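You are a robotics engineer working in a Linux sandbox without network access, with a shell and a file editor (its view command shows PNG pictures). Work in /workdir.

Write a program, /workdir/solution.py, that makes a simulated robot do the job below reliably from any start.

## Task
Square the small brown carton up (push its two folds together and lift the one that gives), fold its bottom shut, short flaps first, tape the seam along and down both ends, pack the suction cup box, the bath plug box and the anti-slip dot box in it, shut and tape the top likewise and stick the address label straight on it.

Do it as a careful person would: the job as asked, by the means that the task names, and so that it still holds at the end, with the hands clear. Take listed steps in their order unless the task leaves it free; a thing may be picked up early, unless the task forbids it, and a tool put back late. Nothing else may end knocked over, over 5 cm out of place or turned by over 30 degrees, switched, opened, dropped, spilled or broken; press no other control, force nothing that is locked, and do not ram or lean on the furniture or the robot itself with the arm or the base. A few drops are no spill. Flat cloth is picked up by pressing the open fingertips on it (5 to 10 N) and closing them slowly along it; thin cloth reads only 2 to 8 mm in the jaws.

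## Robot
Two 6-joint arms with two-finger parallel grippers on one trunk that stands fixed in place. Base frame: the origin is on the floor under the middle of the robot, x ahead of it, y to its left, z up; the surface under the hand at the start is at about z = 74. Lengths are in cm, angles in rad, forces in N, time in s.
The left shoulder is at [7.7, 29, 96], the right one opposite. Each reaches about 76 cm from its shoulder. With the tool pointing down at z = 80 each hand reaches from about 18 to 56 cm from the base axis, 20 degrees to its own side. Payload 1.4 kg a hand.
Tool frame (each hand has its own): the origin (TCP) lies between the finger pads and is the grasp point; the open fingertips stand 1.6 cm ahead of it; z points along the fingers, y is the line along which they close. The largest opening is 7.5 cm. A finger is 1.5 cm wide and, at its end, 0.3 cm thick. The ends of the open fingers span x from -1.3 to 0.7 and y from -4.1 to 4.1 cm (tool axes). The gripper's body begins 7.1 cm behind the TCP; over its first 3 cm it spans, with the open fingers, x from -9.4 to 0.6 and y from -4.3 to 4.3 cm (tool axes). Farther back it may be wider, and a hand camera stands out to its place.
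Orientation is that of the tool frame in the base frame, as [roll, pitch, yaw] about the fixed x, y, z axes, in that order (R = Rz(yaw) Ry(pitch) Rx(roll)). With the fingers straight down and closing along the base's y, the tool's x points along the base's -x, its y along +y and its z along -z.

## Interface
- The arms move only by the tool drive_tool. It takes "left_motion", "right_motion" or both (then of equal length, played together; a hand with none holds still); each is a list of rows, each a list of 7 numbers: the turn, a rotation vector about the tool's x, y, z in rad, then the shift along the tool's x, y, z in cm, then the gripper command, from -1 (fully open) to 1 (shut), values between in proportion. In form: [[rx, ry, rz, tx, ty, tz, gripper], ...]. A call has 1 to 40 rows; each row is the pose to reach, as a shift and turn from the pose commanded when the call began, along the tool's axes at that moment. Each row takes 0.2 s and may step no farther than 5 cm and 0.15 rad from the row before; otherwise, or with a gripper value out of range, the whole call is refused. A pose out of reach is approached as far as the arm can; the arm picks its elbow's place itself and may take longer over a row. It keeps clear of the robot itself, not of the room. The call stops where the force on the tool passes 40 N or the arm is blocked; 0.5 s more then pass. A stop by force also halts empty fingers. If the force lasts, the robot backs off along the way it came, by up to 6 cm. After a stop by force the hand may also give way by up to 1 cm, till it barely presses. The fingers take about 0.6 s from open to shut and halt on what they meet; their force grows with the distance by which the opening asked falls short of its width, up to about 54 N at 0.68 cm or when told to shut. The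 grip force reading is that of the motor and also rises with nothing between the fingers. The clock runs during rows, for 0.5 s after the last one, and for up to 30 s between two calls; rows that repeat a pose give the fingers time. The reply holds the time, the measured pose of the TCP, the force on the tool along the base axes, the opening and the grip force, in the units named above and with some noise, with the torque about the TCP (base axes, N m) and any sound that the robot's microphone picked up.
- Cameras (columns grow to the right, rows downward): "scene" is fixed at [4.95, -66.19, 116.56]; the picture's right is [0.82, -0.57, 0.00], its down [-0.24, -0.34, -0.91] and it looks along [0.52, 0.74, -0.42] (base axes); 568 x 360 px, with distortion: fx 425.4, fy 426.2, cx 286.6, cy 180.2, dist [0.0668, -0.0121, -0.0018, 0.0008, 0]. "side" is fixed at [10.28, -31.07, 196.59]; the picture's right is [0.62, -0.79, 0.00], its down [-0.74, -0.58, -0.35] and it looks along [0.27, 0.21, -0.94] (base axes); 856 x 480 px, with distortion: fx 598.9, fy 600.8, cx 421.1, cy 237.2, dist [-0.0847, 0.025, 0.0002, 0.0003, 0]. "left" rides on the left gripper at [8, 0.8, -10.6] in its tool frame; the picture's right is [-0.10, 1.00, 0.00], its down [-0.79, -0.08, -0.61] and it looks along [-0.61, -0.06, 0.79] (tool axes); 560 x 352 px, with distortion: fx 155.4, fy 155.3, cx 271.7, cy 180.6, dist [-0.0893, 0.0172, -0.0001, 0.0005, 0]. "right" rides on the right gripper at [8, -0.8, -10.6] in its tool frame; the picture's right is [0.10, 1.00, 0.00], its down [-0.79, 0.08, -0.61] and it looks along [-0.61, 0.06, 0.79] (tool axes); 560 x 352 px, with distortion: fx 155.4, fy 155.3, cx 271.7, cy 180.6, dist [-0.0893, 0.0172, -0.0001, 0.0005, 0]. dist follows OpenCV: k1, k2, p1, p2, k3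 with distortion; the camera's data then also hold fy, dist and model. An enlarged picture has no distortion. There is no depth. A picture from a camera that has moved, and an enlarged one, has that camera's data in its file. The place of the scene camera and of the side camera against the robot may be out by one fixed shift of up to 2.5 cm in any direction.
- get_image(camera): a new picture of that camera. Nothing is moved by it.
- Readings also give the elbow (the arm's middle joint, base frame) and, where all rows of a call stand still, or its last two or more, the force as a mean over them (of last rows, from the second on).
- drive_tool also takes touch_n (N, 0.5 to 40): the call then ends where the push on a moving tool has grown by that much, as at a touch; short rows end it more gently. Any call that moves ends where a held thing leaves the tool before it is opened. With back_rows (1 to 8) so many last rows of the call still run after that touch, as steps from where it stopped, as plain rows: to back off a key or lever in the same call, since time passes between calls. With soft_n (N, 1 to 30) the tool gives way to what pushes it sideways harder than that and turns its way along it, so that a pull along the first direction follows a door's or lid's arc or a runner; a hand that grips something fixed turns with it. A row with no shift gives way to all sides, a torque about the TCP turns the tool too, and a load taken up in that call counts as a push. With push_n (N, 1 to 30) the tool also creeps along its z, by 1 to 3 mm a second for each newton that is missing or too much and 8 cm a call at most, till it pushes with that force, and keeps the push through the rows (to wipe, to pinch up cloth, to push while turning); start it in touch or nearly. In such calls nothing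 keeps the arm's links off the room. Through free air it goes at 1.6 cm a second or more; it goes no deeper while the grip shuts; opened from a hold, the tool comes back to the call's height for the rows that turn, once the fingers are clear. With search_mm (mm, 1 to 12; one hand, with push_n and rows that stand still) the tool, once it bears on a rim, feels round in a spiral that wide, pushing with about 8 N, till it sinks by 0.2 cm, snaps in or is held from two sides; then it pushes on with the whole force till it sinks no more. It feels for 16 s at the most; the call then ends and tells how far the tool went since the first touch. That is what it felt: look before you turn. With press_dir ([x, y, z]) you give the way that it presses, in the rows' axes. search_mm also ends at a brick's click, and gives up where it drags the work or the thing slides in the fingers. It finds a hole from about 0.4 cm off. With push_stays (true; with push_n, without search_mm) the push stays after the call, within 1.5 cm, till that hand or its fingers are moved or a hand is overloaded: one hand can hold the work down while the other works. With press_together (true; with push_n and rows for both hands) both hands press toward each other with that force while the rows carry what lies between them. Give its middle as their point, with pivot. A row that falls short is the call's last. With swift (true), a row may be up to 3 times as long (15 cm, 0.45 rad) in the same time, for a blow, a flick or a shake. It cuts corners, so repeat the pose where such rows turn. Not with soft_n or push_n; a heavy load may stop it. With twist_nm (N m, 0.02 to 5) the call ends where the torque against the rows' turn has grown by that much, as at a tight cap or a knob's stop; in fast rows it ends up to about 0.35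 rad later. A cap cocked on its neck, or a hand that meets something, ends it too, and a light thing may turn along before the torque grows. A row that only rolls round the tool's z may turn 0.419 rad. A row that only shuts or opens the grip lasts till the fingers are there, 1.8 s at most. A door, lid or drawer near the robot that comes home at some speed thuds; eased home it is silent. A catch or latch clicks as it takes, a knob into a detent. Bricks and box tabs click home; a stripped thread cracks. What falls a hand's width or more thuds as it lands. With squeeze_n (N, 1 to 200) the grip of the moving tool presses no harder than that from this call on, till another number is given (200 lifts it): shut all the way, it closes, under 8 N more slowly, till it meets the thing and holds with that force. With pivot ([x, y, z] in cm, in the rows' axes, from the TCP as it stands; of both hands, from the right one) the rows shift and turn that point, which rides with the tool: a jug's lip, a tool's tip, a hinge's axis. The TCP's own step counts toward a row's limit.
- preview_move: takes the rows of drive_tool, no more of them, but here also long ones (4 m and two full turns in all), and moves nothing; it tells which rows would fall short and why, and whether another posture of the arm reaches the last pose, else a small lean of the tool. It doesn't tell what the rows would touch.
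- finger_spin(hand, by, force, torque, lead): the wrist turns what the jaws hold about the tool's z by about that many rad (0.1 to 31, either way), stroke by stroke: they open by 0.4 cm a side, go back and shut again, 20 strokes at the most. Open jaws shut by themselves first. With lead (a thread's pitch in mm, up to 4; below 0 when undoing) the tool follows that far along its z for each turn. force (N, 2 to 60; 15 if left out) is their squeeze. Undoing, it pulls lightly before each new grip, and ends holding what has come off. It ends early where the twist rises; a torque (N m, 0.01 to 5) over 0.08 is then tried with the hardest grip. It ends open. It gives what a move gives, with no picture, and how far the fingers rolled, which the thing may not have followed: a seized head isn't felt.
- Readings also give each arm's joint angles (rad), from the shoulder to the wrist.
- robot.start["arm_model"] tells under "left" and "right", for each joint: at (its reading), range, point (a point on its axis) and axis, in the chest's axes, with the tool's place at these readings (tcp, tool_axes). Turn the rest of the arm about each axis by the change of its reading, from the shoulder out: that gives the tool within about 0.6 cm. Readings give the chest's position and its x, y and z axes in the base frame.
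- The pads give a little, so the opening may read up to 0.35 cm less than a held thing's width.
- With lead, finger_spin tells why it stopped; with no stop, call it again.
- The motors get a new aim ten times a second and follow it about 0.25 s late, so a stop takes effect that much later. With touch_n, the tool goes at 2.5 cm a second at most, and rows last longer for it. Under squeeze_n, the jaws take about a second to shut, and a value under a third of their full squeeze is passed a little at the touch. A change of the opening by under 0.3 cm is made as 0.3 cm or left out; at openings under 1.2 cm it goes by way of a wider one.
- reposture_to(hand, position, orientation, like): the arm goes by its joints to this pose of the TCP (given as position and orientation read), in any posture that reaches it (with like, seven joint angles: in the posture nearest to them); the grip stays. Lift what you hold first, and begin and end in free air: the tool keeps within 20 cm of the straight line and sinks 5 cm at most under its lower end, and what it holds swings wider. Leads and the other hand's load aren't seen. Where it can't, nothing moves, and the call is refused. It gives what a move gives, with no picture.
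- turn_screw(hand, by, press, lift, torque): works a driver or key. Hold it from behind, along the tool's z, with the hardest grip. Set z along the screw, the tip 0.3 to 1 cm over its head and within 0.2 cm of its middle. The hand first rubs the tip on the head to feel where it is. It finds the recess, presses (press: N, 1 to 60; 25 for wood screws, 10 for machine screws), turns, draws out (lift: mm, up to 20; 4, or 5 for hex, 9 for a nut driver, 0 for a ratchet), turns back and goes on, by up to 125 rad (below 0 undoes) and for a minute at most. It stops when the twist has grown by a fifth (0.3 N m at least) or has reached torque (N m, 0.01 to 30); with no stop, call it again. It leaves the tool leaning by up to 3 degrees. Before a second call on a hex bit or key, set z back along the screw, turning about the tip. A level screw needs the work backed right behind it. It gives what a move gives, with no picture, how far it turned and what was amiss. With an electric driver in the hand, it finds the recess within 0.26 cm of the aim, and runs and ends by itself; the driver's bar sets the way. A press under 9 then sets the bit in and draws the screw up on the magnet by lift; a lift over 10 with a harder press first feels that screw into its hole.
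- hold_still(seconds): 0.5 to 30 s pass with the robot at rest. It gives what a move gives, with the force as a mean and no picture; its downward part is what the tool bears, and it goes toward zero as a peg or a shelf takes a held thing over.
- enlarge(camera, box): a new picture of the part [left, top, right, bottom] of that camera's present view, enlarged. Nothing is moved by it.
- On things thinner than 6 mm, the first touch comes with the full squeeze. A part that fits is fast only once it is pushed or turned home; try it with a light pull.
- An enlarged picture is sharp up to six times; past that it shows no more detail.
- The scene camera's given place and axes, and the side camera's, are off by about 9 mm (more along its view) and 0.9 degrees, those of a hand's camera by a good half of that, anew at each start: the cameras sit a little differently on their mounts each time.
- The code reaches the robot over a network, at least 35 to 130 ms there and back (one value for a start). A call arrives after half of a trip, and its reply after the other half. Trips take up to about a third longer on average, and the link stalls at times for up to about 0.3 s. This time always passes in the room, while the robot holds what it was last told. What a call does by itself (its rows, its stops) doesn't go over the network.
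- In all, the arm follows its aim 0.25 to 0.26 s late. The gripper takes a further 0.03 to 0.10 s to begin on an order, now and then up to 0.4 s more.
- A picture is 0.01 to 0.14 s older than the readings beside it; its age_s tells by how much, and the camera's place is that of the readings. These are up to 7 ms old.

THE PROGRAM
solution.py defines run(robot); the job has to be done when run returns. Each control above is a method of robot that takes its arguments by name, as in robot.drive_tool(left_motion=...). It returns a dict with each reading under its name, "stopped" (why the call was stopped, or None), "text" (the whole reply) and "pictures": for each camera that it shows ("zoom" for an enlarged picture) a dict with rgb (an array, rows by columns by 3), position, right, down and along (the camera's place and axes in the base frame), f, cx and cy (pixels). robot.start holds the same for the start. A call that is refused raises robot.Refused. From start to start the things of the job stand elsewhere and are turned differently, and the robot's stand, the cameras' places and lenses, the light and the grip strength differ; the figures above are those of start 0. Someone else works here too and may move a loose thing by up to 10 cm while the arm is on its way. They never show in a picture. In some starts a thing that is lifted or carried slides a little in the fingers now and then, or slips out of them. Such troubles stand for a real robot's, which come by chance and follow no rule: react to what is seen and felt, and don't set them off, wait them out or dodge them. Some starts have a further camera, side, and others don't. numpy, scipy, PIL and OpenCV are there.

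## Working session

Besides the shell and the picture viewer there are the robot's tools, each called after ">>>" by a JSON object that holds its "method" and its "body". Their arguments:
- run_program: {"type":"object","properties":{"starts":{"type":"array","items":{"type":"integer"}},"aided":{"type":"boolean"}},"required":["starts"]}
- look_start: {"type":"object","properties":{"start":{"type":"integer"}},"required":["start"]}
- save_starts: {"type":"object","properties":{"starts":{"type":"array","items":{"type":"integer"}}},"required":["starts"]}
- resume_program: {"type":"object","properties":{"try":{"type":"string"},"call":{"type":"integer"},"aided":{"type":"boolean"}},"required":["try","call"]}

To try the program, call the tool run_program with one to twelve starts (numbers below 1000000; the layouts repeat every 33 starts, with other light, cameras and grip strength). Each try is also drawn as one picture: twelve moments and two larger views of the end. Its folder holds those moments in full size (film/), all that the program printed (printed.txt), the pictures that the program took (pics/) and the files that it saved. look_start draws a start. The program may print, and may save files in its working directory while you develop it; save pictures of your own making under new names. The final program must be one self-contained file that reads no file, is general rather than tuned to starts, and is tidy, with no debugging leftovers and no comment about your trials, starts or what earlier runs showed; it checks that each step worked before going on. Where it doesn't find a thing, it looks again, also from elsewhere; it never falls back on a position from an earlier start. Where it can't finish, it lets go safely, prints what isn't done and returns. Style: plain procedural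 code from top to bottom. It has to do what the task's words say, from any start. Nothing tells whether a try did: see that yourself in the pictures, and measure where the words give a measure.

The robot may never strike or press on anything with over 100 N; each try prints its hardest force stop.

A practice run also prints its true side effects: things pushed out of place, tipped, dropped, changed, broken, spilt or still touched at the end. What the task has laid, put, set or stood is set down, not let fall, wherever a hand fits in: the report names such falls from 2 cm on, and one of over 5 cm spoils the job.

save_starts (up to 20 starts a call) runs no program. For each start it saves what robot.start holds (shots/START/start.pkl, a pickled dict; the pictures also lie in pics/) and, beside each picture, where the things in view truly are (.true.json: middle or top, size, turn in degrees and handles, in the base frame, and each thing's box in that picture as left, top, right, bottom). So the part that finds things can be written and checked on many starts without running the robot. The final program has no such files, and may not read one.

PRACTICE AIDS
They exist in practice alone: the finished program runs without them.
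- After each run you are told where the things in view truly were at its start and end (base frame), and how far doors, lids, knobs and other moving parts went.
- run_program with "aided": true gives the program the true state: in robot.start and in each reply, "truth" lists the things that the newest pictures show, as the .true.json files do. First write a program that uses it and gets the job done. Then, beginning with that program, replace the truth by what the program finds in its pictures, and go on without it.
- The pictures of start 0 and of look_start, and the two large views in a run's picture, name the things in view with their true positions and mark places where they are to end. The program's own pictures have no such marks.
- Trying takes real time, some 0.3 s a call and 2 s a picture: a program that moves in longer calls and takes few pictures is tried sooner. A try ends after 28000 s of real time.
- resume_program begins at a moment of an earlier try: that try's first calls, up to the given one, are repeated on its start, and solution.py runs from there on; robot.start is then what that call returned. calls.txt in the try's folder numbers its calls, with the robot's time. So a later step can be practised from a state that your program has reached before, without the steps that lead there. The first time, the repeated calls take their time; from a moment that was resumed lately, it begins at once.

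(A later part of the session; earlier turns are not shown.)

```bash
cd /workdir && cat src/30_sight.py
```

```text
# ---------------------------------------------------------------- seeing
# A thing is a set of coloured blocks that depends on a few numbers; these are fitted to the edges in the pictures.

COLOURS = {  # hue, its spread, least and most saturation, in the plane of log(red / green) and log(blue / green)
    "card": (304.5, 14, 0.2, 0.56), "tape": (301, 11, 0.54, 2.0), "yellow": (283, 9, 0.5, 2.0), "brown": (303, 22, 0.17, 2.0),
    "green": (220, 25, 0.3, 2.0), "blue": (158, 13, 0.35, 2.0), "steel blue": (136, 12, 0.35, 2.0)}
CAMERA_SPREAD = (np.repeat((0.7, 1.5), 3), vec(0.35, 0.35, 0.35, 0.1, 0.1, 0.12, 0.3, 0.8, 1.5, 3.5, 1.4, 2.5, 0.35, 0.35, 0.25))  # fixed, on a hand
VIEW_SPREAD = (np.repeat((0.03, 0.05), 3), np.repeat((0.4, 0.15), 3))
FINGER_RIM = ((0.6, 4.12, 1.2), (0.6, 4.18, 0.5), (0.6, 4.36, -0.5), (0.6, 4.6, -1.5), (0.6, 5.02, -2.5), (0.6, 5.46, -3.5), (0.6, 5.86, -4.5),
              (0.4, 3.75, 1.2), (-0.6, 3.75, 0.5), (-1.5, 3.75, -0.5), (-2.2, 3.75, -1.5), (-2.9, 3.75, -2.5), (-3.5, 3.75, -3.5))
CORNERS = np.array([(x, y, z) for x in (-1, 1) for y in (-1, 1) for z in (-1, 1)], float)
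EDGES = [(i, j) for i in range(8) for j in range(i) if np.abs(CORNERS[i] - CORNERS[j]).sum() == 2]


def likeness(colours, kind):
    """From 0 to 1, how well white-balanced colours match a kind."""
    logs = np.log(colours + 0.05)
    red, blue, light = logs[..., 0] - logs[..., 1], logs[..., 2] - logs[..., 1], colours.mean(axis=-1)
    saturation = np.hypot(red, blue)
    if kind in COLOURS:
        hue, spread, least, most = COLOURS[kind]
        off = np.abs(wrap(np.degrees(np.arctan2(blue, red)) - hue))
        return np.clip(np.minimum(2 - 1.5 * off / spread, 0.5 + np.minimum(saturation - least, most - saturation) / 0.1), 0, 1)
    if kind == "dark":
        return np.clip(2.5 - light / 0.18, 0, 1)
    grey = np.clip(2.5 - saturation / 0.08, 0, 1)
    return grey * np.clip(light / 0.2 - 2.2 if kind == "white" else np.minimum(light / 0.1 - 3, (blue - red) / 0.06 + 1.3), 0, 1)


def painted_over(rgb):
    """The picture with the print on the small boxes covered in their own colours."""
    plain = np.ptp(np.log(rgb + 0.05), axis=2) < 0.6
    for kind, _ in GOODS.values():
        like = (likeness(rgb, kind) > 0.4).astype(np.uint8)
        for outline in cv2.findContours(cv2.dilate(like, np.ones((5, 5))), cv2.RETR_EXTERNAL, cv2.CHAIN_APPROX_SIMPLE)[0]:
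            if cv2.contourArea(outline) > 80:
                hull = cv2.erode(cv2.fillConvexPoly(0 * like, cv2.convexHull(outline), 1), np.ones((5, 5))) > 0
                if like[hull].sum() > 0.25 * hull.sum():
                    rgb[hull & plain & (like == 0)] = np.median(rgb[hull & (like > 0)], axis=0)
    return rgb


def make_view(camera, picture):
    """A picture with its white balanced, its camera's data and the arms as they stood."""
    rgb = cv2.GaussianBlur(np.asarray(picture["rgb"], np.float32), (0, 0), 0.7)
    some = rgb[::4, ::4].reshape(-1, 3)
    greys = some[(np.ptp(np.log(some + 8), axis=1) < 0.3) & (some.max(axis=1) < 250)]
    white = np.median(greys[greys.sum(axis=1) >= np.percentile(greys.sum(axis=1), 65)], axis=0) if len(greys) else vec(140, 140, 140)
    axes = Rotation.from_matrix(np.column_stack([picture[axis] for axis in ("right", "down", "along")])).as_matrix()
    view = dict(camera=camera, rgb=painted_over((rgb / white).astype(np.float32)), mount=frame(axes, picture["position"]), numbers=np.zeros(6),
                focus=vec(picture["f"], picture.get("fy", picture["f"])), middle=vec(picture["cx"], picture["cy"]),
                lens=np.asarray(picture.get("dist", np.zeros(5)), float))
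    if camera in HANDS:
        view.update(mount=inv(S["read"][camera]) @ view["mount"], joints=joints(camera, S["read"][camera], AS_READ))
    S["cameras"].setdefault(camera, dict(numbers=np.zeros(15 if camera in HANDS else 6), seat=np.zeros(3)))
    view["T"] = camera_pose(view)
    view["hidden"] = arms_in(view)
    return view


def nudge(numbers):
    """The pose for a turn in degrees and a shift."""
    return frame(cv2.Rodrigues(np.radians(numbers[:3]))[0], numbers[3:6])


def camera_pose(view, numbers=None):
    """A camera's numbers are the error of its mount and, for a hand's camera, its arm's joint offsets and shift."""
    camera = S["cameras"][view["camera"]]
    numbers = camera["numbers"] if numbers is None else numbers
    T = view["mount"] @ frame(None, camera["seat"]) @ nudge(numbers) @ nudge(view["numbers"])
    if view["camera"] in HANDS:
        return arm_chain(view["camera"], view["joints"], skew_for(view["camera"], numbers[6:12], numbers[12:]))[0] @ T
    return T


def project(view, points):
    """Pixels of points; those behind the camera or far outside its view get a place well off the picture."""
    d = at(inv(view["T"]), points)
    depth = np.maximum(d[..., 2], 1e-3)
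    x, y = d[..., 0] / depth, d[..., 1] / depth
    k1, k2, p1, p2, k3 = view["lens"]
    r = np.minimum(x * x + y * y, 9.0)
    scale = 1 + r * (k1 + r * (k2 + r * k3)) if view["camera"] in HANDS else 1 + np.minimum(r, 1) * (k1 + np.minimum(r, 1) * k2)
    bent = np.stack([x * scale + 2 * p1 * x * y + p2 * (r + 2 * x * x), y * scale + p1 * (r + 2 * y * y) + 2 * p2 * x * y], axis=-1)
    return np.clip(bent * view["focus"] + view["middle"], -5e3, 5e3)


def arms_in(view):
    """Mask of the picture where the robot and what it holds may be."""
    mask = np.zeros(view["rgb"].shape[:2], np.uint8)
    eye, circle = view["T"][:3, 3], np.array([(cos(a), sin(a)) for a in range(0, 360, 30)])
    for hand in HANDS:
        own, B = hand == view["camera"], standing(hand)
        shoulder, elbow = arm_chain(hand, reached(hand, S["pose"][hand]))[1][:2]
        B = np.vstack([B] + [np.r_[shoulder + (elbow - shoulder) * t, 4.5] for t in (0, 0.25, 0.5)])
        groups = [np.arange(0, FINGERS, 2), np.arange(1, FINGERS, 2)] + [[i] for i in range(FINGERS, len(B))]
        for group in groups:
            outline = []
            for ball in B[group]:
                to = ball[:3] - eye
                radius = ball[3] + (0.4 if own else 1.2)
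                if to @ view["T"][:3, 2] > 2 * radius and not (own and np.linalg.norm(to) < 10.5 and len(group) == 1):
                    side = unit(cross(to, view["T"][:3, 1]))
                    outline.append(project(view, ball[:3] + radius * circle @ np.array([side, unit(cross(to, side))])))
            if outline:
                cv2.fillConvexPoly(mask, cv2.convexHull(np.vstack(outline).astype(np.int32)), 1)
    return mask


def colours_at(view, pixels):
    """Colours at pixels, and whether each of these lies in the picture and is not hidden by the robot."""
    flat = pixels.reshape(-1, 2).astype(np.float32)
    flat = np.vstack([flat, np.zeros((-len(flat) % 256, 2), np.float32)]).reshape(-1, 256, 2)
    count = pixels[..., 0].size
    colours = cv2.remap(view["rgb"], flat, None, cv2.INTER_LINEAR, borderMode=cv2.BORDER_REPLICATE).reshape(-1, 3)[:count]
    hidden = cv2.remap(view["hidden"], flat, None, cv2.INTER_NEAREST, borderValue=1).ravel()[:count]
    return colours.reshape(*pixels.shape[:-1], 3), hidden.reshape(pixels.shape[:-1]) == 0


def seat_camera(hand, views):
    """Find how a hand's camera is shifted on its mount from the rims of the open fingers in its pictures."""
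    own = [view for view in views if view["camera"] == hand]
    lightest = dict(own[0], rgb=np.minimum(np.max([view["rgb"] for view in own], axis=0), 0.6), hidden=0 * own[0]["hidden"], T=own[0]["mount"])
    for step in (0.2, 0.04):
        shifts, contrast = S["cameras"][hand]["seat"] + step * np.array(list(product(range(-8, 9), range(-8, 9), range(-14, 15)))), 0
        for (x, y, z), side in product(FINGER_RIM, (1, -1)):
            pixels, out = project(lightest, vec(x, side * y, z) - shifts @ lightest["T"][:3, :3].T), vec(2 * side * np.sign(y - 4), 0)
            contrast += (colours_at(lightest, pixels + out)[0] - colours_at(lightest, pixels - out)[0]).sum(axis=1)
        S["cameras"][hand]["seat"] = shifts[contrast.argmax()]
    for view in own:
        view["T"] = camera_pose(view)


def first_hit(eye, points, blocks):
    """For the rays from the eye through points: the first block met (-1 for none), its distance and its face's normal."""
    R, p, half = blocks
    rays = (points - eye) / np.linalg.norm(points - eye, axis=1)[:, None]
    origin, way = np.einsum("bi,bij->bj", eye - p, R)[:, None], rays @ R + 1e-12
    middle, width = -origin / way, half[:, None] / np.abs(way)
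    enter, leave = (middle - width).max(axis=2), (middle + width).min(axis=2)
    enter = np.where((enter < leave) & (enter > 0), enter, np.inf)
    which, each = enter.argmin(axis=0), np.arange(len(points))
    distance, face = enter[which, each], (middle - width)[which, each].argmax(axis=1)
    return np.where(np.isfinite(distance), which, -1), distance, R[which, :, face]


def coloured(name, numbers=None):
    return [part for part in parts_of(name, numbers) if part[2]]


def edge_points(parts):
    """Points on the blocks' edges: the block of each, and its place and its edge's direction in that block's frame."""
    owners, places, ways = [], [], []
    for index, (_, half, _) in enumerate(parts):
        for i, j in EDGES:
            a, b = CORNERS[i] * half, CORNERS[j] * half
            length = np.abs(a - b).sum()
            count = int(min(length / 1.3, 4 * math.sqrt(length) - 2) + 0.3)
            places += [(a + (b - a) * (k + 0.5) / count) / half for k in range(count)]
            owners += [index] * count
            ways += [(b - a) / length] * count
    return np.array(owners), np.array(places), np.array(ways)


def placed(parts, owners, places):
    R, p, half = packed(parts)
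    return np.einsum("nij,nj->ni", R[owners], places * half[owners]) + p[owners]


def find_edges(view, parts, samples, others, reach):
    """Look across a thing's visible edges for their place in a picture, up to `reach` pixels away.

    Gives the samples used, their normals in the picture, where along these the edges lie, and a weight for each."""
    owners, places, ways = samples
    eye, P = camera_pose(view)[:3, 3], placed(parts, owners, places)
    across = np.cross(np.einsum("nij,nj->ni", packed(parts)[0][owners], ways), P - eye)
    distance = np.linalg.norm(P - eye, axis=1)
    across *= (distance / view["focus"][0] / (np.linalg.norm(across, axis=1) + 1e-9))[:, None]
    blocks, use = packed(parts + others), np.flatnonzero(colours_at(view, project(view, P))[1])
    (a, far_a, face_a), (b, far_b, face_b) = (first_hit(eye, P[use] + across[use] * side, blocks) for side in (0.4, -0.4))
    flip = far_b < far_a
    inner, outer = np.where(flip, b, a), np.where(flip, a, b)
    seen = (inner >= 0) & (inner < len(parts)) & (np.abs(np.minimum(far_a, far_b) - distance[use]) < 0.45)
    across[use[~flip]] *= -1
    use, inner, outer, near, far = use[seen], inner[seen], outer[seen], np.minimum(far_a, far_b)[seen], np.maximum(far_a, far_b)[seen]
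    kinds = np.array([kind for _, _, kind in parts + others] + [""])
    beyond, far_beyond, face_beyond = first_hit(eye, P[use] + across[use] * 2.5, blocks)
    _, _, face_within = first_hit(eye, P[use] - across[use] * 2.5, blocks)
    outline = (kinds[outer] != kinds[inner]) & (kinds[beyond] != kinds[inner])
    crease = (kinds[beyond] == kinds[inner]) & (np.abs((face_beyond * face_within).sum(axis=1)) < 0.8) & (np.abs((face_a * face_b).sum(axis=1)) < 0.8)[seen]
    step = (kinds[outer] == kinds[inner]) & (kinds[beyond] == kinds[inner]) & (far - near > 2)
    use, inner, outline = (v[outline | crease | step] for v in (use, inner, outline))
    if not len(use):
        return use, np.zeros((0, 2)), np.zeros(0), np.zeros(0), outline
    pixels = project(view, P[use])
    tangents = project(view, P[use] + 0.02 * np.einsum("nij,nj->ni", packed(parts)[0][owners[use]], ways[use])) - pixels
    tangents /= np.linalg.norm(tangents, axis=1)[:, None] + 1e-12
    normals = tangents[:, ::-1] * vec(1, -1)
    normals *= np.sign((normals * (project(view, P[use] + across[use]) - pixels)).sum(axis=1))[:, None]
    offsets = np.arange(-reach - 3, reach + 4)
    colours, shown = colours_at(view, pixels[:, None, None] + normals[:, None, None] * offsets[:, None, None] + tangents[:, None, None] * vec(-1.5, 0, 1.5)[:, None])
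    colours, shown = colours.mean(axis=2), shown.all(axis=2)
    like = np.zeros(shown.shape)
    for kind in set(kinds[inner]):
        like[kinds[inner] == kind] = likeness(colours[kinds[inner] == kind], kind)
    contrast = np.linalg.norm(np.sqrt(colours[:, 2:]) - np.sqrt(colours[:, :-2]), axis=2)
    before, here, after = contrast[:, 1:-3], contrast[:, 2:-2], contrast[:, 3:-1]
    inside, outside = np.maximum(like[:, :-6], like[:, 1:-5]), like[:, 6:]
    worth = here / (here + 0.05) * (here >= before) * (here > after) * (here > 0.015) * shown[:, :-6] * shown[:, 6:]
    worth *= np.where(outline[:, None], inside * (1 - 0.85 * outside), 0.4 * inside * outside)
    best = (worth / (1 + (offsets[3:-3] / reach) ** 2)).argmax(axis=1)
    each = np.arange(len(use))
    before, here, after = before[each, best], here[each, best], after[each, best]
    found = offsets[3:-3][best] + 0.5 * (before - after) / np.minimum(before - 2 * here + after, -1e-6)
    return use, normals, (normals * pixels).sum(axis=1) + found, worth[each, best], outline


def camera_slopes(view):
    """How a view's own numbers would have to change to stand in for each of its camera's."""
    numbers = S["cameras"][view["camera"]]["numbers"]
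    steps = [inv(view["T"]) @ camera_pose(view, numbers + 0.01 * axis) for axis in np.eye(len(numbers))]
    return np.array([np.r_[np.degrees([D[2, 1], D[0, 2], D[1, 0]]), D[:3, 3]] for D in steps]).T / 0.01


def fit(views, spreads, reaches=(14, 9, 6, 4, 3), calibrate=False):
    """Adjust things, each within about its spread, and the views' errors to the edges in the pictures.

    Each thing is left with the doubt in its numbers, the count of its outline's points in view and the share of them found."""
    things, cameras = S["things"], sorted({view["camera"] for view in views}) if calibrate else []
    owners = [things[name] for name in spreads] + views + [S["cameras"][camera] for camera in cameras]
    starts = np.cumsum([0] + [len(owner["numbers"]) for owner in owners])
    columns = {id(owner): slice(a, b) for owner, a, b in zip(owners, starts, starts[1:])}
    expected = np.r_[np.concatenate([numbers_of(name) for name in spreads]), np.zeros(starts[-1] - starts[len(spreads)])]
    spread = 1e-4 + np.concatenate(list(spreads.values()) + [VIEW_SPREAD[view["camera"] in HANDS] for view in views]
                                   + [CAMERA_SPREAD[camera in HANDS] for camera in cameras])
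    samples = {name: edge_points(coloured(name)) for name in spreads}
    for reach in reaches:
        parts, rows, misses, weights = {name: coloured(name) for name in things}, [], [], []
        for name in spreads:
            P, found_count, count = placed(parts[name], *samples[name][:2]), 0, 0
            slopes = np.stack([placed(coloured(name, numbers_of(name) + 0.01 * axis), *samples[name][:2]) - P for axis in np.eye(len(spreads[name]))], 2) / 0.01
            others = [part for key, more in parts.items() if key != name for part in more]
            for view in views:
                use, normals, found, worth, outline = find_edges(view, parts[name], samples[name], others, reach)
                here = (normals * project(view, P[use])).sum(axis=1)
                pull = np.column_stack([((normals * project(view, P[use] + 0.01 * axis)).sum(axis=1) - here) / 0.01 for axis in np.eye(3)])
                row, own_pull = np.zeros((len(use), starts[-1])), pull @ view["T"][:3, :3]
                row[:, columns[id(things[name])]] = np.einsum("ni,nij->nj", pull, slopes[use])
                row[:, columns[id(view)]] = -np.hstack([np.radians(np.cross(at(inv(view["T"]), P[use]), own_pull)), own_pull])
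                if calibrate:
                    row[:, columns[id(S["cameras"][view["camera"]])]] = row[:, columns[id(view)]] @ camera_slopes(view)
                blur = np.hypot(1, 0.12 * np.linalg.norm(pull, axis=1))
                rows, misses, weights = rows + [row / blur[:, None]], misses + [(found - here) / blur], weights + [worth]
                found_count, count = found_count + ((np.abs(found - here) < 2 * blur) & (worth > 0.15))[outline].sum(), count + outline.sum()
            things[name].update(count=count, share=found_count / max(count, 1))
        J, miss, weight = np.vstack(rows), np.concatenate(misses), np.concatenate(weights)
        now, step = np.concatenate([owner["numbers"] for owner in owners]), np.zeros(starts[-1])
        for scale in (0.6, 0.4, 0.25, 0.2, 0.2):
            w = weight / (1 + ((miss - J @ step) / (scale * reach)) ** 2) ** 2 / (reach / 2.5) ** 2
            normal = (J.T * w) @ J + np.diag(spread ** -2.0)
            step = np.linalg.solve(normal, (J.T * w) @ miss + (expected - now) / spread ** 2)
        doubt = np.sqrt(np.diag(np.linalg.inv(normal)))
        for owner in owners:
            owner.update(numbers=(now + step)[columns[id(owner)]], doubt=doubt[columns[id(owner)]])
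        for view in views:
            view["T"] = camera_pose(view)


def colour_map(views, kind, points):
    """How far the views agree that points have a colour."""
    total, count = 0.0, 0.3
    for view in views:
        colours, shown = colours_at(view, project(view, points))
        away = np.linalg.norm(points - view["T"][:3, 3], axis=-1)
        weight = shown * np.clip(view["focus"][0] * (view["T"][2, 3] - TABLE) / away ** 2 / 2, 0.05, 1)
        total, count = total + weight * likeness(colours, kind), count + weight
    return total / count


def marks(parts):
    """For each colour of some blocks, points just within their rims and just outside, with the weight of each."""
    found = {}
    for kind in {kind for _, _, kind in parts if kind}:
        alike, rims = [part for part in parts if part[2] == kind], {1: [], -1: []}
        band = np.clip(0.2 * max(half[:2].min() for _, half, _ in alike), 0.7, 2.5)
        for (T, half, _), sign in product(alike, rims):
            a, b = np.maximum(half[:2] - sign * band, 0.1)
            xs, ys = (np.linspace(-end, end, 2 + int(end / band / 1.5)) for end in (a, b))
            heights = (-half[2], half[2]) if half[2] > 1 else (half[2],)
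            rims[sign] += list(at(T, list(product(xs, (-b, b), heights)) + list(product((-a, a), ys[1:-1], heights))))
        inner, outer = (np.array(rim)[np.unique(np.round(np.array(rim) / band / 2), axis=0, return_index=True)[1]] for rim in rims.values())
        outer = outer[distances(np.c_[outer, np.zeros(len(outer))], packed(alike)) > 0.6 * band]
        found[kind] = np.vstack([inner, outer]), np.r_[np.full(len(inner), 1 / len(inner)), np.full(len(outer), -1 / len(outer))]
    return found


def search(views, parts, middle, reach, yaws, taken=None):
    """The likeliest few x, y and turn, within reach of a place and outside what is taken, for blocks that are given at zero."""
    wanted = marks(parts)
    rim = int(max(np.linalg.norm(points[:, :2], axis=1).max() for points, _ in wanted.values())) + 2
    grid = np.stack(np.meshgrid(*[np.arange(-reach - rim, reach + rim + 1.0)] * 2, [0.0], indexing="ij"), -1)[:, :, 0] + (*middle[:2], 0)
    scores = np.zeros((len(yaws), 2 * reach + 1, 2 * reach + 1))
    if taken:
        places = grid[rim:-rim, rim:-rim].reshape(-1, 3) + UP * (TABLE + 0.6)
        scores -= ((distances(np.c_[places, np.ones(len(places))], taken) < 0) | (over_table(places) < 0)).reshape(scores.shape[1:])
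    for kind, (points, weights) in wanted.items():
        heights = (2 * points[:, 2]).round() / 2
        maps = {height: colour_map(views, kind, grid + UP * height) for height in set(heights)}
        for score, yaw in zip(scores, yaws):
            for (x, y, _), height, weight in zip((points @ turn(UP, yaw).T + rim).round().astype(int), heights, weights / len(wanted)):
                score += weight * maps[height][x:x + 2 * reach + 1, y:y + 2 * reach + 1]
    found = []
    for _ in range(6):
        k, x, y = np.unravel_index(scores.argmax(), scores.shape)
        found.append((scores[k, x, y], vec(middle[0] + x - reach, middle[1] + y - reach, yaws[k])))
        scores[np.abs(np.subtract(yaws, yaws[k])) < 25, max(0, x - 2):x + 3, max(0, y - 2):y + 3] = -1
    return found
```

```bash
cd /workdir && cat src/35_survey.py src/37_hold.py src/38_square.py
```

```text
# ---------------------------------------------------------------- finding things

TABLE_SIZE = vec(55.2, 123.6)
DRAWINGS = [(22.9, y) for y in (15, 5, -5, -15)] + [(14, y) for y in (15, 5, -5)] + [(5, y) for y in (11.3, 8.7, -8.7, -11.3)]
LOOKOUTS = (((27, 24, 104), (15, 6, -30), 0), ((31, 10, 104), (12, -14, -30), 70), ((39, 20, 104), (10, -8, -30), -70))
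CAMERA, GAZE = vec(8, 0, -10.6), unit((-0.25, 0, 1))  # in the tool's frame, where the camera is and where it sees past the fingers
PLACE_SPREAD = (2, 2, 10)
MIRROR = np.diag([1.0, -1.0, 1.0, 1.0])


def top_shape(numbers):
    return [block(on_table(numbers, -0.1), (*TABLE_SIZE, 0.2), "cool grey")]


def table_shape(numbers):
    return [block(on_table(numbers, -10), (300, 300, 20))]


def walls_shape(numbers):
    """The table stands in a corner."""
    return [block(on_table(numbers) @ frame(None, (TABLE_SIZE[0] / 2 + 11.5, 0, 0)), (20, 300, 200)),
            block(on_table(numbers) @ frame(None, (0, TABLE_SIZE[1] / 2 + 11.5, 0)), (300, 20, 200))]


def leaflet_face(numbers):
    return on_table(numbers) @ frame(turn((0, 1, 0), -61), (-9.65, 0, 0))


def leaflet_shape(numbers):
    return [block(leaflet_face(numbers) @ frame(None, (15.1, 0, -0.15)), (30.2, 42, 0.3), "white")]


def roll_shape(numbers):
    return ring(on_table(numbers, 2.4), 3.8, 5.4, 4.8, "brown") + [block(on_table(numbers, 2.4), (10, 10, 4.8))]


def paper_shape(numbers):
    return [block(on_table(numbers, 1.2), (30, 14, 2.4), "card")]


def over_table(places):
    """How far places lie within the table's edges."""
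    return (TABLE_SIZE / 2 - np.abs(at(inv(on_table(numbers_of("table"))), places)[..., :2])).min(axis=-1)


def carton_outline(numbers):
    """One block round the carton, up to its lowest upper flap."""
    corners = np.array([at(T, CORNERS * half) for T, half, _ in carton_shape(numbers)])
    low, high = corners.min(axis=(0, 1)), corners.max(axis=(0, 1))
    if S["posture"][2, 2] > 0.9:
        high[2] = max(corners[2::3, :, 2].max(axis=1).min(), corners[0, :, 2].max())
    return [block(frame(None, (low + high) / 2), high - low, "card")]


def best_fit(views, name, shape, guesses, spread=PLACE_SPREAD):
    """Fit a thing from each of some guesses, which come with a worth each, and keep the best."""
    tried, most = [], max(worth for worth, _ in guesses)
    for worth, numbers in guesses:
        if worth >= most - 0.35 * abs(most):
            add_thing(name, shape, numbers)
            fit(views, {name: spread}, (14, 9, 6, 4, 3))
            tried.append(dict(S["things"][name], worth=worth))
    S["things"][name] = max(tried, key=lambda thing: thing["worth"] / 2 + thing["share"] * thing["count"] / (thing["count"] + 20))
    S["things"][name]["tried"] = [(round(float(t["worth"]), 2), round(float(t["share"]), 2)) for t in tried]  #DEV


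def well_seen(name):
    thing = S["things"][name]
    return thing["share"] > 0.4 and thing["count"] > 25 and thing["doubt"][:2].max() < 0.3


def recognise(views):
    """Find all the things on the table, and with them how the cameras and the arms truly stand."""
    zero, flat = np.zeros(3), vec(0, 0, 0, 2, 0, 0, 0, 0)
    S.update({"things": {}, "posture": LYING, "lower flaps": 0})
    flat[:3] = search(views, carton_outline(flat), (42, 0), 40, range(-90, 90, 6))[0][1]
    add_thing("carton", carton_shape, flat)
    fit(views, {"carton": (3, 3, 6, 0, 0, 0, 0, 0)}, (36, 26, 18, 12, 8, 5, 4), True)
    drawings = [block(leaflet_face(zero) @ frame(None, (x, y, 0)), (5.5, 6.5, 0.1), "brown") for x, y in DRAWINGS]
    best_fit(views, "leaflet", leaflet_shape, search(views, drawings, flat, 50, range(-75, 76, 3))[:1], (1, 1, 2))
    L, yaw = on_table(numbers_of("leaflet")), numbers_of("leaflet")[2]
    best_fit(views, "table", top_shape, search(views, top_shape(zero), at(L, (-17.6, 3, 0)), 2, yaw + np.arange(-4, 5))[:1], (1, 1, 3))
    table = numbers_of("table")
    add_thing("table", table_shape, table)
    add_thing("walls", walls_shape, table)
    wanted = [("paper", paper_shape, range(0, 180, 6)), ("gun", gun_shape, range(0, 360, 6)), ("feeder", feeder_shape, range(-70, 71, 10))]
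    wanted += [(name, goods_shape(name), range(0, 180, 15)) for name in GOODS] + [(name, roll_shape, [0]) for name in ("roll", "other roll")]
    for name, shape, yaws in wanted:
        best_fit(views, name, shape, search(views, shape(zero), table, 62, table[2] + np.array(yaws), room("table")))
    spreads = {name: np.r_[PLACE_SPREAD, 0 * thing["numbers"][3:]] for name, thing in S["things"].items() if thing.get("share", 0) > 0.25}
    fit(views, spreads, (20, 14, 9, 6, 4, 3, 3), True)
    for hand in HANDS:
        set_skew(hand, skew_for(hand, *np.split(S["cameras"][hand]["numbers"][6:], [6])))


def snapshot(robot, camera):
    return make_view(camera, note(robot.get_image(camera=camera))["pictures"][camera])


def middle_of(name):
    """The middle of a thing and how far it reaches from there."""
    corners = np.vstack([at(T, CORNERS * half) for T, half, _ in coloured(name)])
    middle = (corners.min(axis=0) + corners.max(axis=0)) / 2
    return middle, np.linalg.norm(corners - middle, axis=1).max()


def peer(robot, hands, name, views):
    """Take the hand that suits best to where its camera sees a thing from a new side, and add that view."""
    (middle, size), blocks, options = middle_of(name), room(), []
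    known = [unit(middle - view["T"][:3, 3]) for view in views if np.linalg.norm(middle - view["T"][:3, 3]) < 24 + 1.5 * size]
    for hand, R, distance in product(hands, leanings(60), (17 + size, 22 + 1.4 * size)):
        T = frame(R, middle - R @ (CAMERA + GAZE * distance))
        if slack(hand, T) > 0.1:
            novelty = min([np.linalg.norm(R @ GAZE - way) for way in known] + [0.8])
            options.append((novelty - 0.08 * np.abs(reached(hand, T) - reached(hand, S["pose"][hand])).sum() - distance / 100, hand, T))
    for _, hand, T in sorted(options, key=lambda option: -option[0]):
        clear = spare_room(balls(hand, T, 7.5), blocks, standing(other(hand))).min() > 4
        if clear and first_hit(at(T, CAMERA), middle[None], room(name))[1][0] > np.linalg.norm(middle - at(T, CAMERA)):
            travel(robot, hand, T)
            return views.append(snapshot(robot, hand))


def survey(robot):
    """Look the table over from above, then its things from nearer by."""
    views = [make_view(camera, picture) for camera, picture in robot.start["pictures"].items()]
    for point, way, roll in LOOKOUTS:
        left = tool(point, way, (-1, 0, -1)) @ frame(turn(UP, roll))
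        right = shifted(MIRROR @ left @ MIRROR, (0, -12, 0))
        drive(robot, {hand: joint_path(hand, S["aim"][hand], T) for hand, T in zip(HANDS, (left, right))})
        views += [snapshot(robot, camera) for camera in (HANDS if roll else S["cameras"])]
    for hand in HANDS:
        seat_camera(hand, views)
    recognise(views)
    for hand, name in (("right", "gun"), ("left", "feeder"), ("left", "carton"), ("left", "bath plug box"), ("right", "carton"), ("right", "gun")):
        peer(robot, [hand], name, views)
    recognise(views)
    keep_look(robot, "survey", views)  #DEV


def locate(views, name, reach, others=()):
    """Find a thing in the views near where it should be, or as one of some other sets of numbers says."""
    believed, shape = numbers_of(name), S["things"][name]["shape"]
    plain = np.r_[0, 0, 0, believed[3:]]
    if name == "carton":
        pattern, yaws, spread = carton_outline(plain), range(-40, 41, 8), (2, 2, 10, 1 if S["lower flaps"] else 6, *[4 + 10 * (S["posture"][2, 2] > 0)] * 4)
    else:
        pattern, yaws, spread = shape(plain), range(-90, 90, 15) if name in GOODS else range(-60, 61, 6), PLACE_SPREAD
    guesses = [(worth, np.r_[place, believed[3:]]) for worth, place in search(views, pattern, believed, reach, believed[2] + np.array(yaws))[:4]]
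    best_fit(views, name, shape, guesses + [(guesses[0][0], numbers) for numbers in (believed, *others)], spread)


def look(robot, name, others=(), free=HANDS):
    """See where a thing is now, if need be from elsewhere with the free hands; gives how far it is from where it was thought to be."""
    before, middle = S["things"][name], middle_of(name)[0]
    views = [snapshot(robot, camera) for camera in S["cameras"] if camera not in HANDS or unit(at(inv(S["pose"][camera]), middle) - CAMERA) @ GAZE > 0.3]
    for reach in (13, 13, 20, 30, 45):
        locate(views, name, reach, others)
        keep_look(robot, name, views, before)  #DEV
        if well_seen(name):
            return np.linalg.norm((numbers_of(name) - before["numbers"])[:3] * vec(1, 1, middle_of(name)[1] / 60))
        S["things"][name] = before
        if not free:
            return 0.0
        peer(robot, [hand for hand in free if hand not in S["load"]], name, views)
    raise Failed("the %s is not to be seen" % name)


def still_there(robot, name):
    """Whether a thing has stayed where the hands are about to take it."""
    aims = dict(S["aim"])
    return look(robot, name) < 1.5 and all(S["aim"][hand] is aims[hand] for hand in HANDS)


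def shows(robot, kind, points):
    """How far the cameras that can see some points agree on their colour."""
    views = [snapshot(robot, camera) for camera in S["cameras"]]
    seen = []
    for view in views:
        colours, shown = colours_at(view, project(view, points))
        shown &= first_hit(view["T"][:3, 3], points, packed([part for name in S["things"] for part in coloured(name)]))[1] > np.linalg.norm(points - view["T"][:3, 3], axis=1) - 1
        if shown.sum() > len(points) / 3:
            seen.append(likeness(colours[shown], kind).mean())
    log("  shows", kind, np.round(seen, 2))  #DEV
    return np.mean(seen) if seen else np.nan
# ---------------------------------------------------------------- picking up and setting down
# A grip is the tool's pose in the frame of a thing's foot.


def take(robot, hand, name, grip, width, squeeze, outline):
    """Pick a thing up; its outline is a set of balls in the frame of its foot."""
    T = on_table(numbers_of(name)) @ grip
    make_way(robot, hand, T)
    travel(robot, hand, shifted(T, -T[:3, 2] * 5), gap_command(width + 4))
    if not still_there(robot, name):
        raise Failed("the %s was moved" % name)
    F = on_table(numbers_of(name))
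    move(robot, hand, F @ grip @ frame(None, (0, 0, -4)))
    settle(robot, hand, F @ grip)
    set_grip(robot, hand, SHUT, 6, squeeze_n=squeeze)
    state(robot, "gripped", [hand])  #DEV
    if abs(S["gap"][hand] - width) > 0.8:
        set_grip(robot, hand, gap_command(width + 4), squeeze_n=200)
        raise Failed("the fingers missed the %s" % name)
    grip = frame(grip[:3, :3], at(inv(F), S["pose"][hand][:3, 3]) * vec(1, 0, 1) + grip[:3, 3] * vec(0, 1, 0))
    S["held"][hand] = dict(S["things"].pop(name), name=name, grip=grip, width=width)
    S["load"][hand] = in_hand(outline, grip)


def in_hand(outline, grip):
    return np.column_stack([at(inv(grip), outline[:, :3]), outline[:, 3]])


def grip_of(hand):
    if S["gap"][hand] < S["held"][hand]["width"] - 1:
        raise Failed("the %s slipped from the fingers" % S["held"][hand]["name"])
    return S["held"][hand]["grip"]


def see_grip(robot, hand):
    """See how a held thing sits in the fingers."""
    held, load = S["held"][hand], S["load"].pop(hand)
    views = [snapshot(robot, camera) for camera in S["cameras"] if camera != other(hand)]
    S["load"][hand] = load
    T, parts = S["pose"][hand], [(inv(grip_of(hand)) @ inv(on_table(np.zeros(3))) @ P, half, kind) for P, half, kind in held["shape"](np.zeros(3))]
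    best_fit(views, "in hand", lambda numbers: [(T @ nudge(numbers) @ P, half, kind) for P, half, kind in parts], [(0, np.zeros(6))], (0.7, 4, 0.7, 0.7, 0.05, 0.7))
    keep_look(robot, "in hand", views, hand)  #DEV
    seen = S["things"].pop("in hand")
    if seen["share"] > 0.4:
        held["grip"] = held["grip"] @ inv(nudge(seen["numbers"]))


def release(robot, hand, opening):
    """Open the fingers; what they held counts as lying on the table under them."""
    held = S["held"].pop(hand)
    F = S["pose"][hand] @ inv(held["grip"])
    add_thing(held["name"], held["shape"], (*F[:2, 3], yaw_of(F[:3, 0])))
    del S["load"][hand]
    set_grip(robot, hand, gap_command(opening), squeeze_n=200)
# ---------------------------------------------------------------- squaring up
# The floor frame lies under the middle of the lying carton's lower wall, with y toward the left fold.

WING = vec(-3.8, 0, -2.1)  # a point on the fingers' slanting edge
SLIDE = 14.0  # the lower wall slides so far to the right while the right fold is lifted


def floor_frame():
    numbers = numbers_of("carton")
    return on_table(numbers) @ frame(None, (0, WIDE / 2 * cos(numbers[3]), 0))


def on_fold(F, hold, y, z, lean):
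    """The shut fingers with their flat side toward a fold."""
    along, sign, slant = hold
    return F @ tool((along, y, z), (sin(slant), sin(lean) * cos(slant), -cos(lean) * cos(slant)), (sign, 0, 0), TIP)


def hook(F, hold, theta, off=(0, 0, 0)):
    """The right fingers' slanting edge on the carton's upper right corner."""
    lean = np.interp(theta, (50, 80, 100), (20, 0, -12))
    corner = vec(hold[0] + 1, -LONG / 2 - CARD - WIDE * cos(theta), 0.6 + WIDE * sin(theta))
    return F @ tool(corner + off, (sin(hold[2]), sin(lean) * cos(hold[2]), -cos(lean) * cos(hold[2])), (0, -1, 0), WING)


def best_hold(hand, poses, slant=0):
    """The hold for which the poses of a hand have the most room to spare."""
    far = room("carton", "table")
    return max((min(1.5, *[margin(hand, T, far) for T in poses(hold)]) - abs(hold[2] - slant) / 40, hold) for hold in product((-1,), (-1, 1), range(-30, 41, 5)))


def plan_lifting(F):
    push = F[:3, 1] * 25
    left = best_hold("left", lambda hold: [on_fold(F, hold, 13, 0, -35), bearing("left", on_fold(F, hold, 11, 0, -35), -push), on_fold(F, hold, 11 - SLIDE, 0, -48)])
    right = best_hold("right", lambda hold: [on_fold(F, hold, -28, 0, 0), bearing("right", on_fold(F, hold, -26, 4, 0), push), on_fold(F, hold, -23, 14, 0), on_fold(F, hold, -37, 9, 0)])
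    return left, right


def lift_fold(robot):
    """Push the flat carton's two folds together and lift the right one as it gives."""
    for _ in range(4):
        F = floor_frame()
        (_, left), (_, right) = plan_lifting(F)
        log("! lifting", plan_lifting(F))  #DEV
        travel(robot, "left", on_fold(F, left, 13, 5, -35), SHUT)
        travel(robot, "right", on_fold(F, right, -28, 5, 0), SHUT)
        if still_there(robot, "carton"):
            break
    F = floor_frame()

    def push(*keys):
        poses = []
        for theta, slide, force, lean in keys:
            y, z = -LONG / 2 - WIDE * cos(theta) - slide, WIDE * sin(theta)
            _, inward, up = force * unit((0, LONG + WIDE * cos(theta), z))
            poses.append((bearing("left", on_fold(F, left, LONG / 2 + 0.4 - slide, 0, lean), -F[:3, 1] * inward - UP * 3),
                          bearing("right", on_fold(F, right, y - 0.7, max(0, z - 1.2), 0), F[:3, 1] * inward - UP * (up if theta else 2))))
        move_both(robot, *zip(*poses), cm=0.8)
        span = np.linalg.norm(at(S["pose"]["left"], TIP) - at(S["pose"]["right"], TIP))
        state(robot, "push %s span %.2f" % (keys[-1], span)); carton_state(robot)  #DEV
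        return span

    move_both(robot, [on_fold(F, left, 12.7, -0.6, -35)], [on_fold(F, right, -27.7, -0.5, 0)], cm=1.5)
    push((0, 0, 3, -35), (0, 0, 6, -35))
    span = push((8, 0, 11, -35), (20, 0, 14, -35))
    for force in range(17, 36, 3):
        before, span = span, push((20, 0, force, -35))
        if carton_state(robot)[1] > 8:
            break
    push((24, 1, 17, -35), (30, 2, 13, -35), (45, 4.4, 9, -35), (60, 7.5, 7, -38))
    push((75, 11, 6, -42), (90, SLIDE, 5, -45), (100, SLIDE, 5, -48))
    wait(robot, 3)
    push((85, SLIDE, 1, -48), (70, SLIDE, 0, -48), (55, SLIDE, -1, -48), (45, SLIDE, -3, -48))
    move(robot, "right", shifted(S["aim"]["right"], UP * 7))
    numbers_of("carton")[:4] = *at(F, (0, -SLIDE - WIDE / 2 * cos(50), 0))[:2], numbers_of("carton")[2], 50


def bend_over(robot):
    """Push the opened carton well past square, so that it springs back to about square."""
    F, theta = floor_frame(), carton()[1]
    left = best_hold("left", lambda hold: [on_fold(F, hold, y, z, -50) for y, z in ((11.4, 0), (20, 4), (28, 6))])[1]
    right = best_hold("right", lambda hold: [hook(F, hold, angle) for angle in (theta, 100, 140)], 17)[1]
    log("! bend", left, right)  #DEV

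    def push(*angles):
        forces = [F[:3, 1] * np.interp(a, (50, 95, 110), (1, 2.5, 1)) - UP * np.interp(a, (50, 85, 100, 120, 150), (0, 1, 7, 6, 4)) for a in angles]
        move(robot, "right", *[bearing("right", hook(F, right, a), force, WING) for a, force in zip(angles, forces)], cm=0.9)
        state(robot, "hook %d" % angles[-1], ["right"]); carton_state(robot)  #DEV

    travel(robot, "left", on_fold(F, left, 13, 1, -50), SHUT)
    travel(robot, "right", hook(F, right, theta, (0, -3, 2)), SHUT)
    stop = bearing("left", on_fold(F, left, 11.4, 0, -50), -F[:3, 1] - UP * 3)
    move_both(robot, [on_fold(F, left, 12.5, 0, -50), stop], [hook(F, right, theta, (0, -3, 0)), hook(F, right, theta)], cm=1)
    push(*np.linspace(theta, 102, 10))
    move(robot, "left", on_fold(F, left, 20, 4, -50), on_fold(F, left, 28, 6, -50))
    push(*range(106, 143, 4))
    wait(robot, 2)
    move(robot, "right", *[hook(F, right, a, vec(0, -1.5, 1) * min(1, (140 - a) / 60)) for a in range(140, 69, -5)], cm=0.9)
    move(robot, "right", shifted(S["aim"]["right"], UP * 5 - F[:3, 1] * 2))
    numbers_of("carton")[:4] = *F[:2, 3], numbers_of("carton")[2], 86


def square_up(robot):
    look(robot, "carton")
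    if carton()[1] < 30:
        flat = numbers_of("carton").copy()
        lift_fold(robot)
        look(robot, "carton", [flat])
    for _ in range(2):
        if 30 <= carton()[1] < 80:
            bend_over(robot)
            look(robot, "carton")
    if abs(carton()[1] - 90) > 16:
        raise Failed("the carton does not stay square")
```

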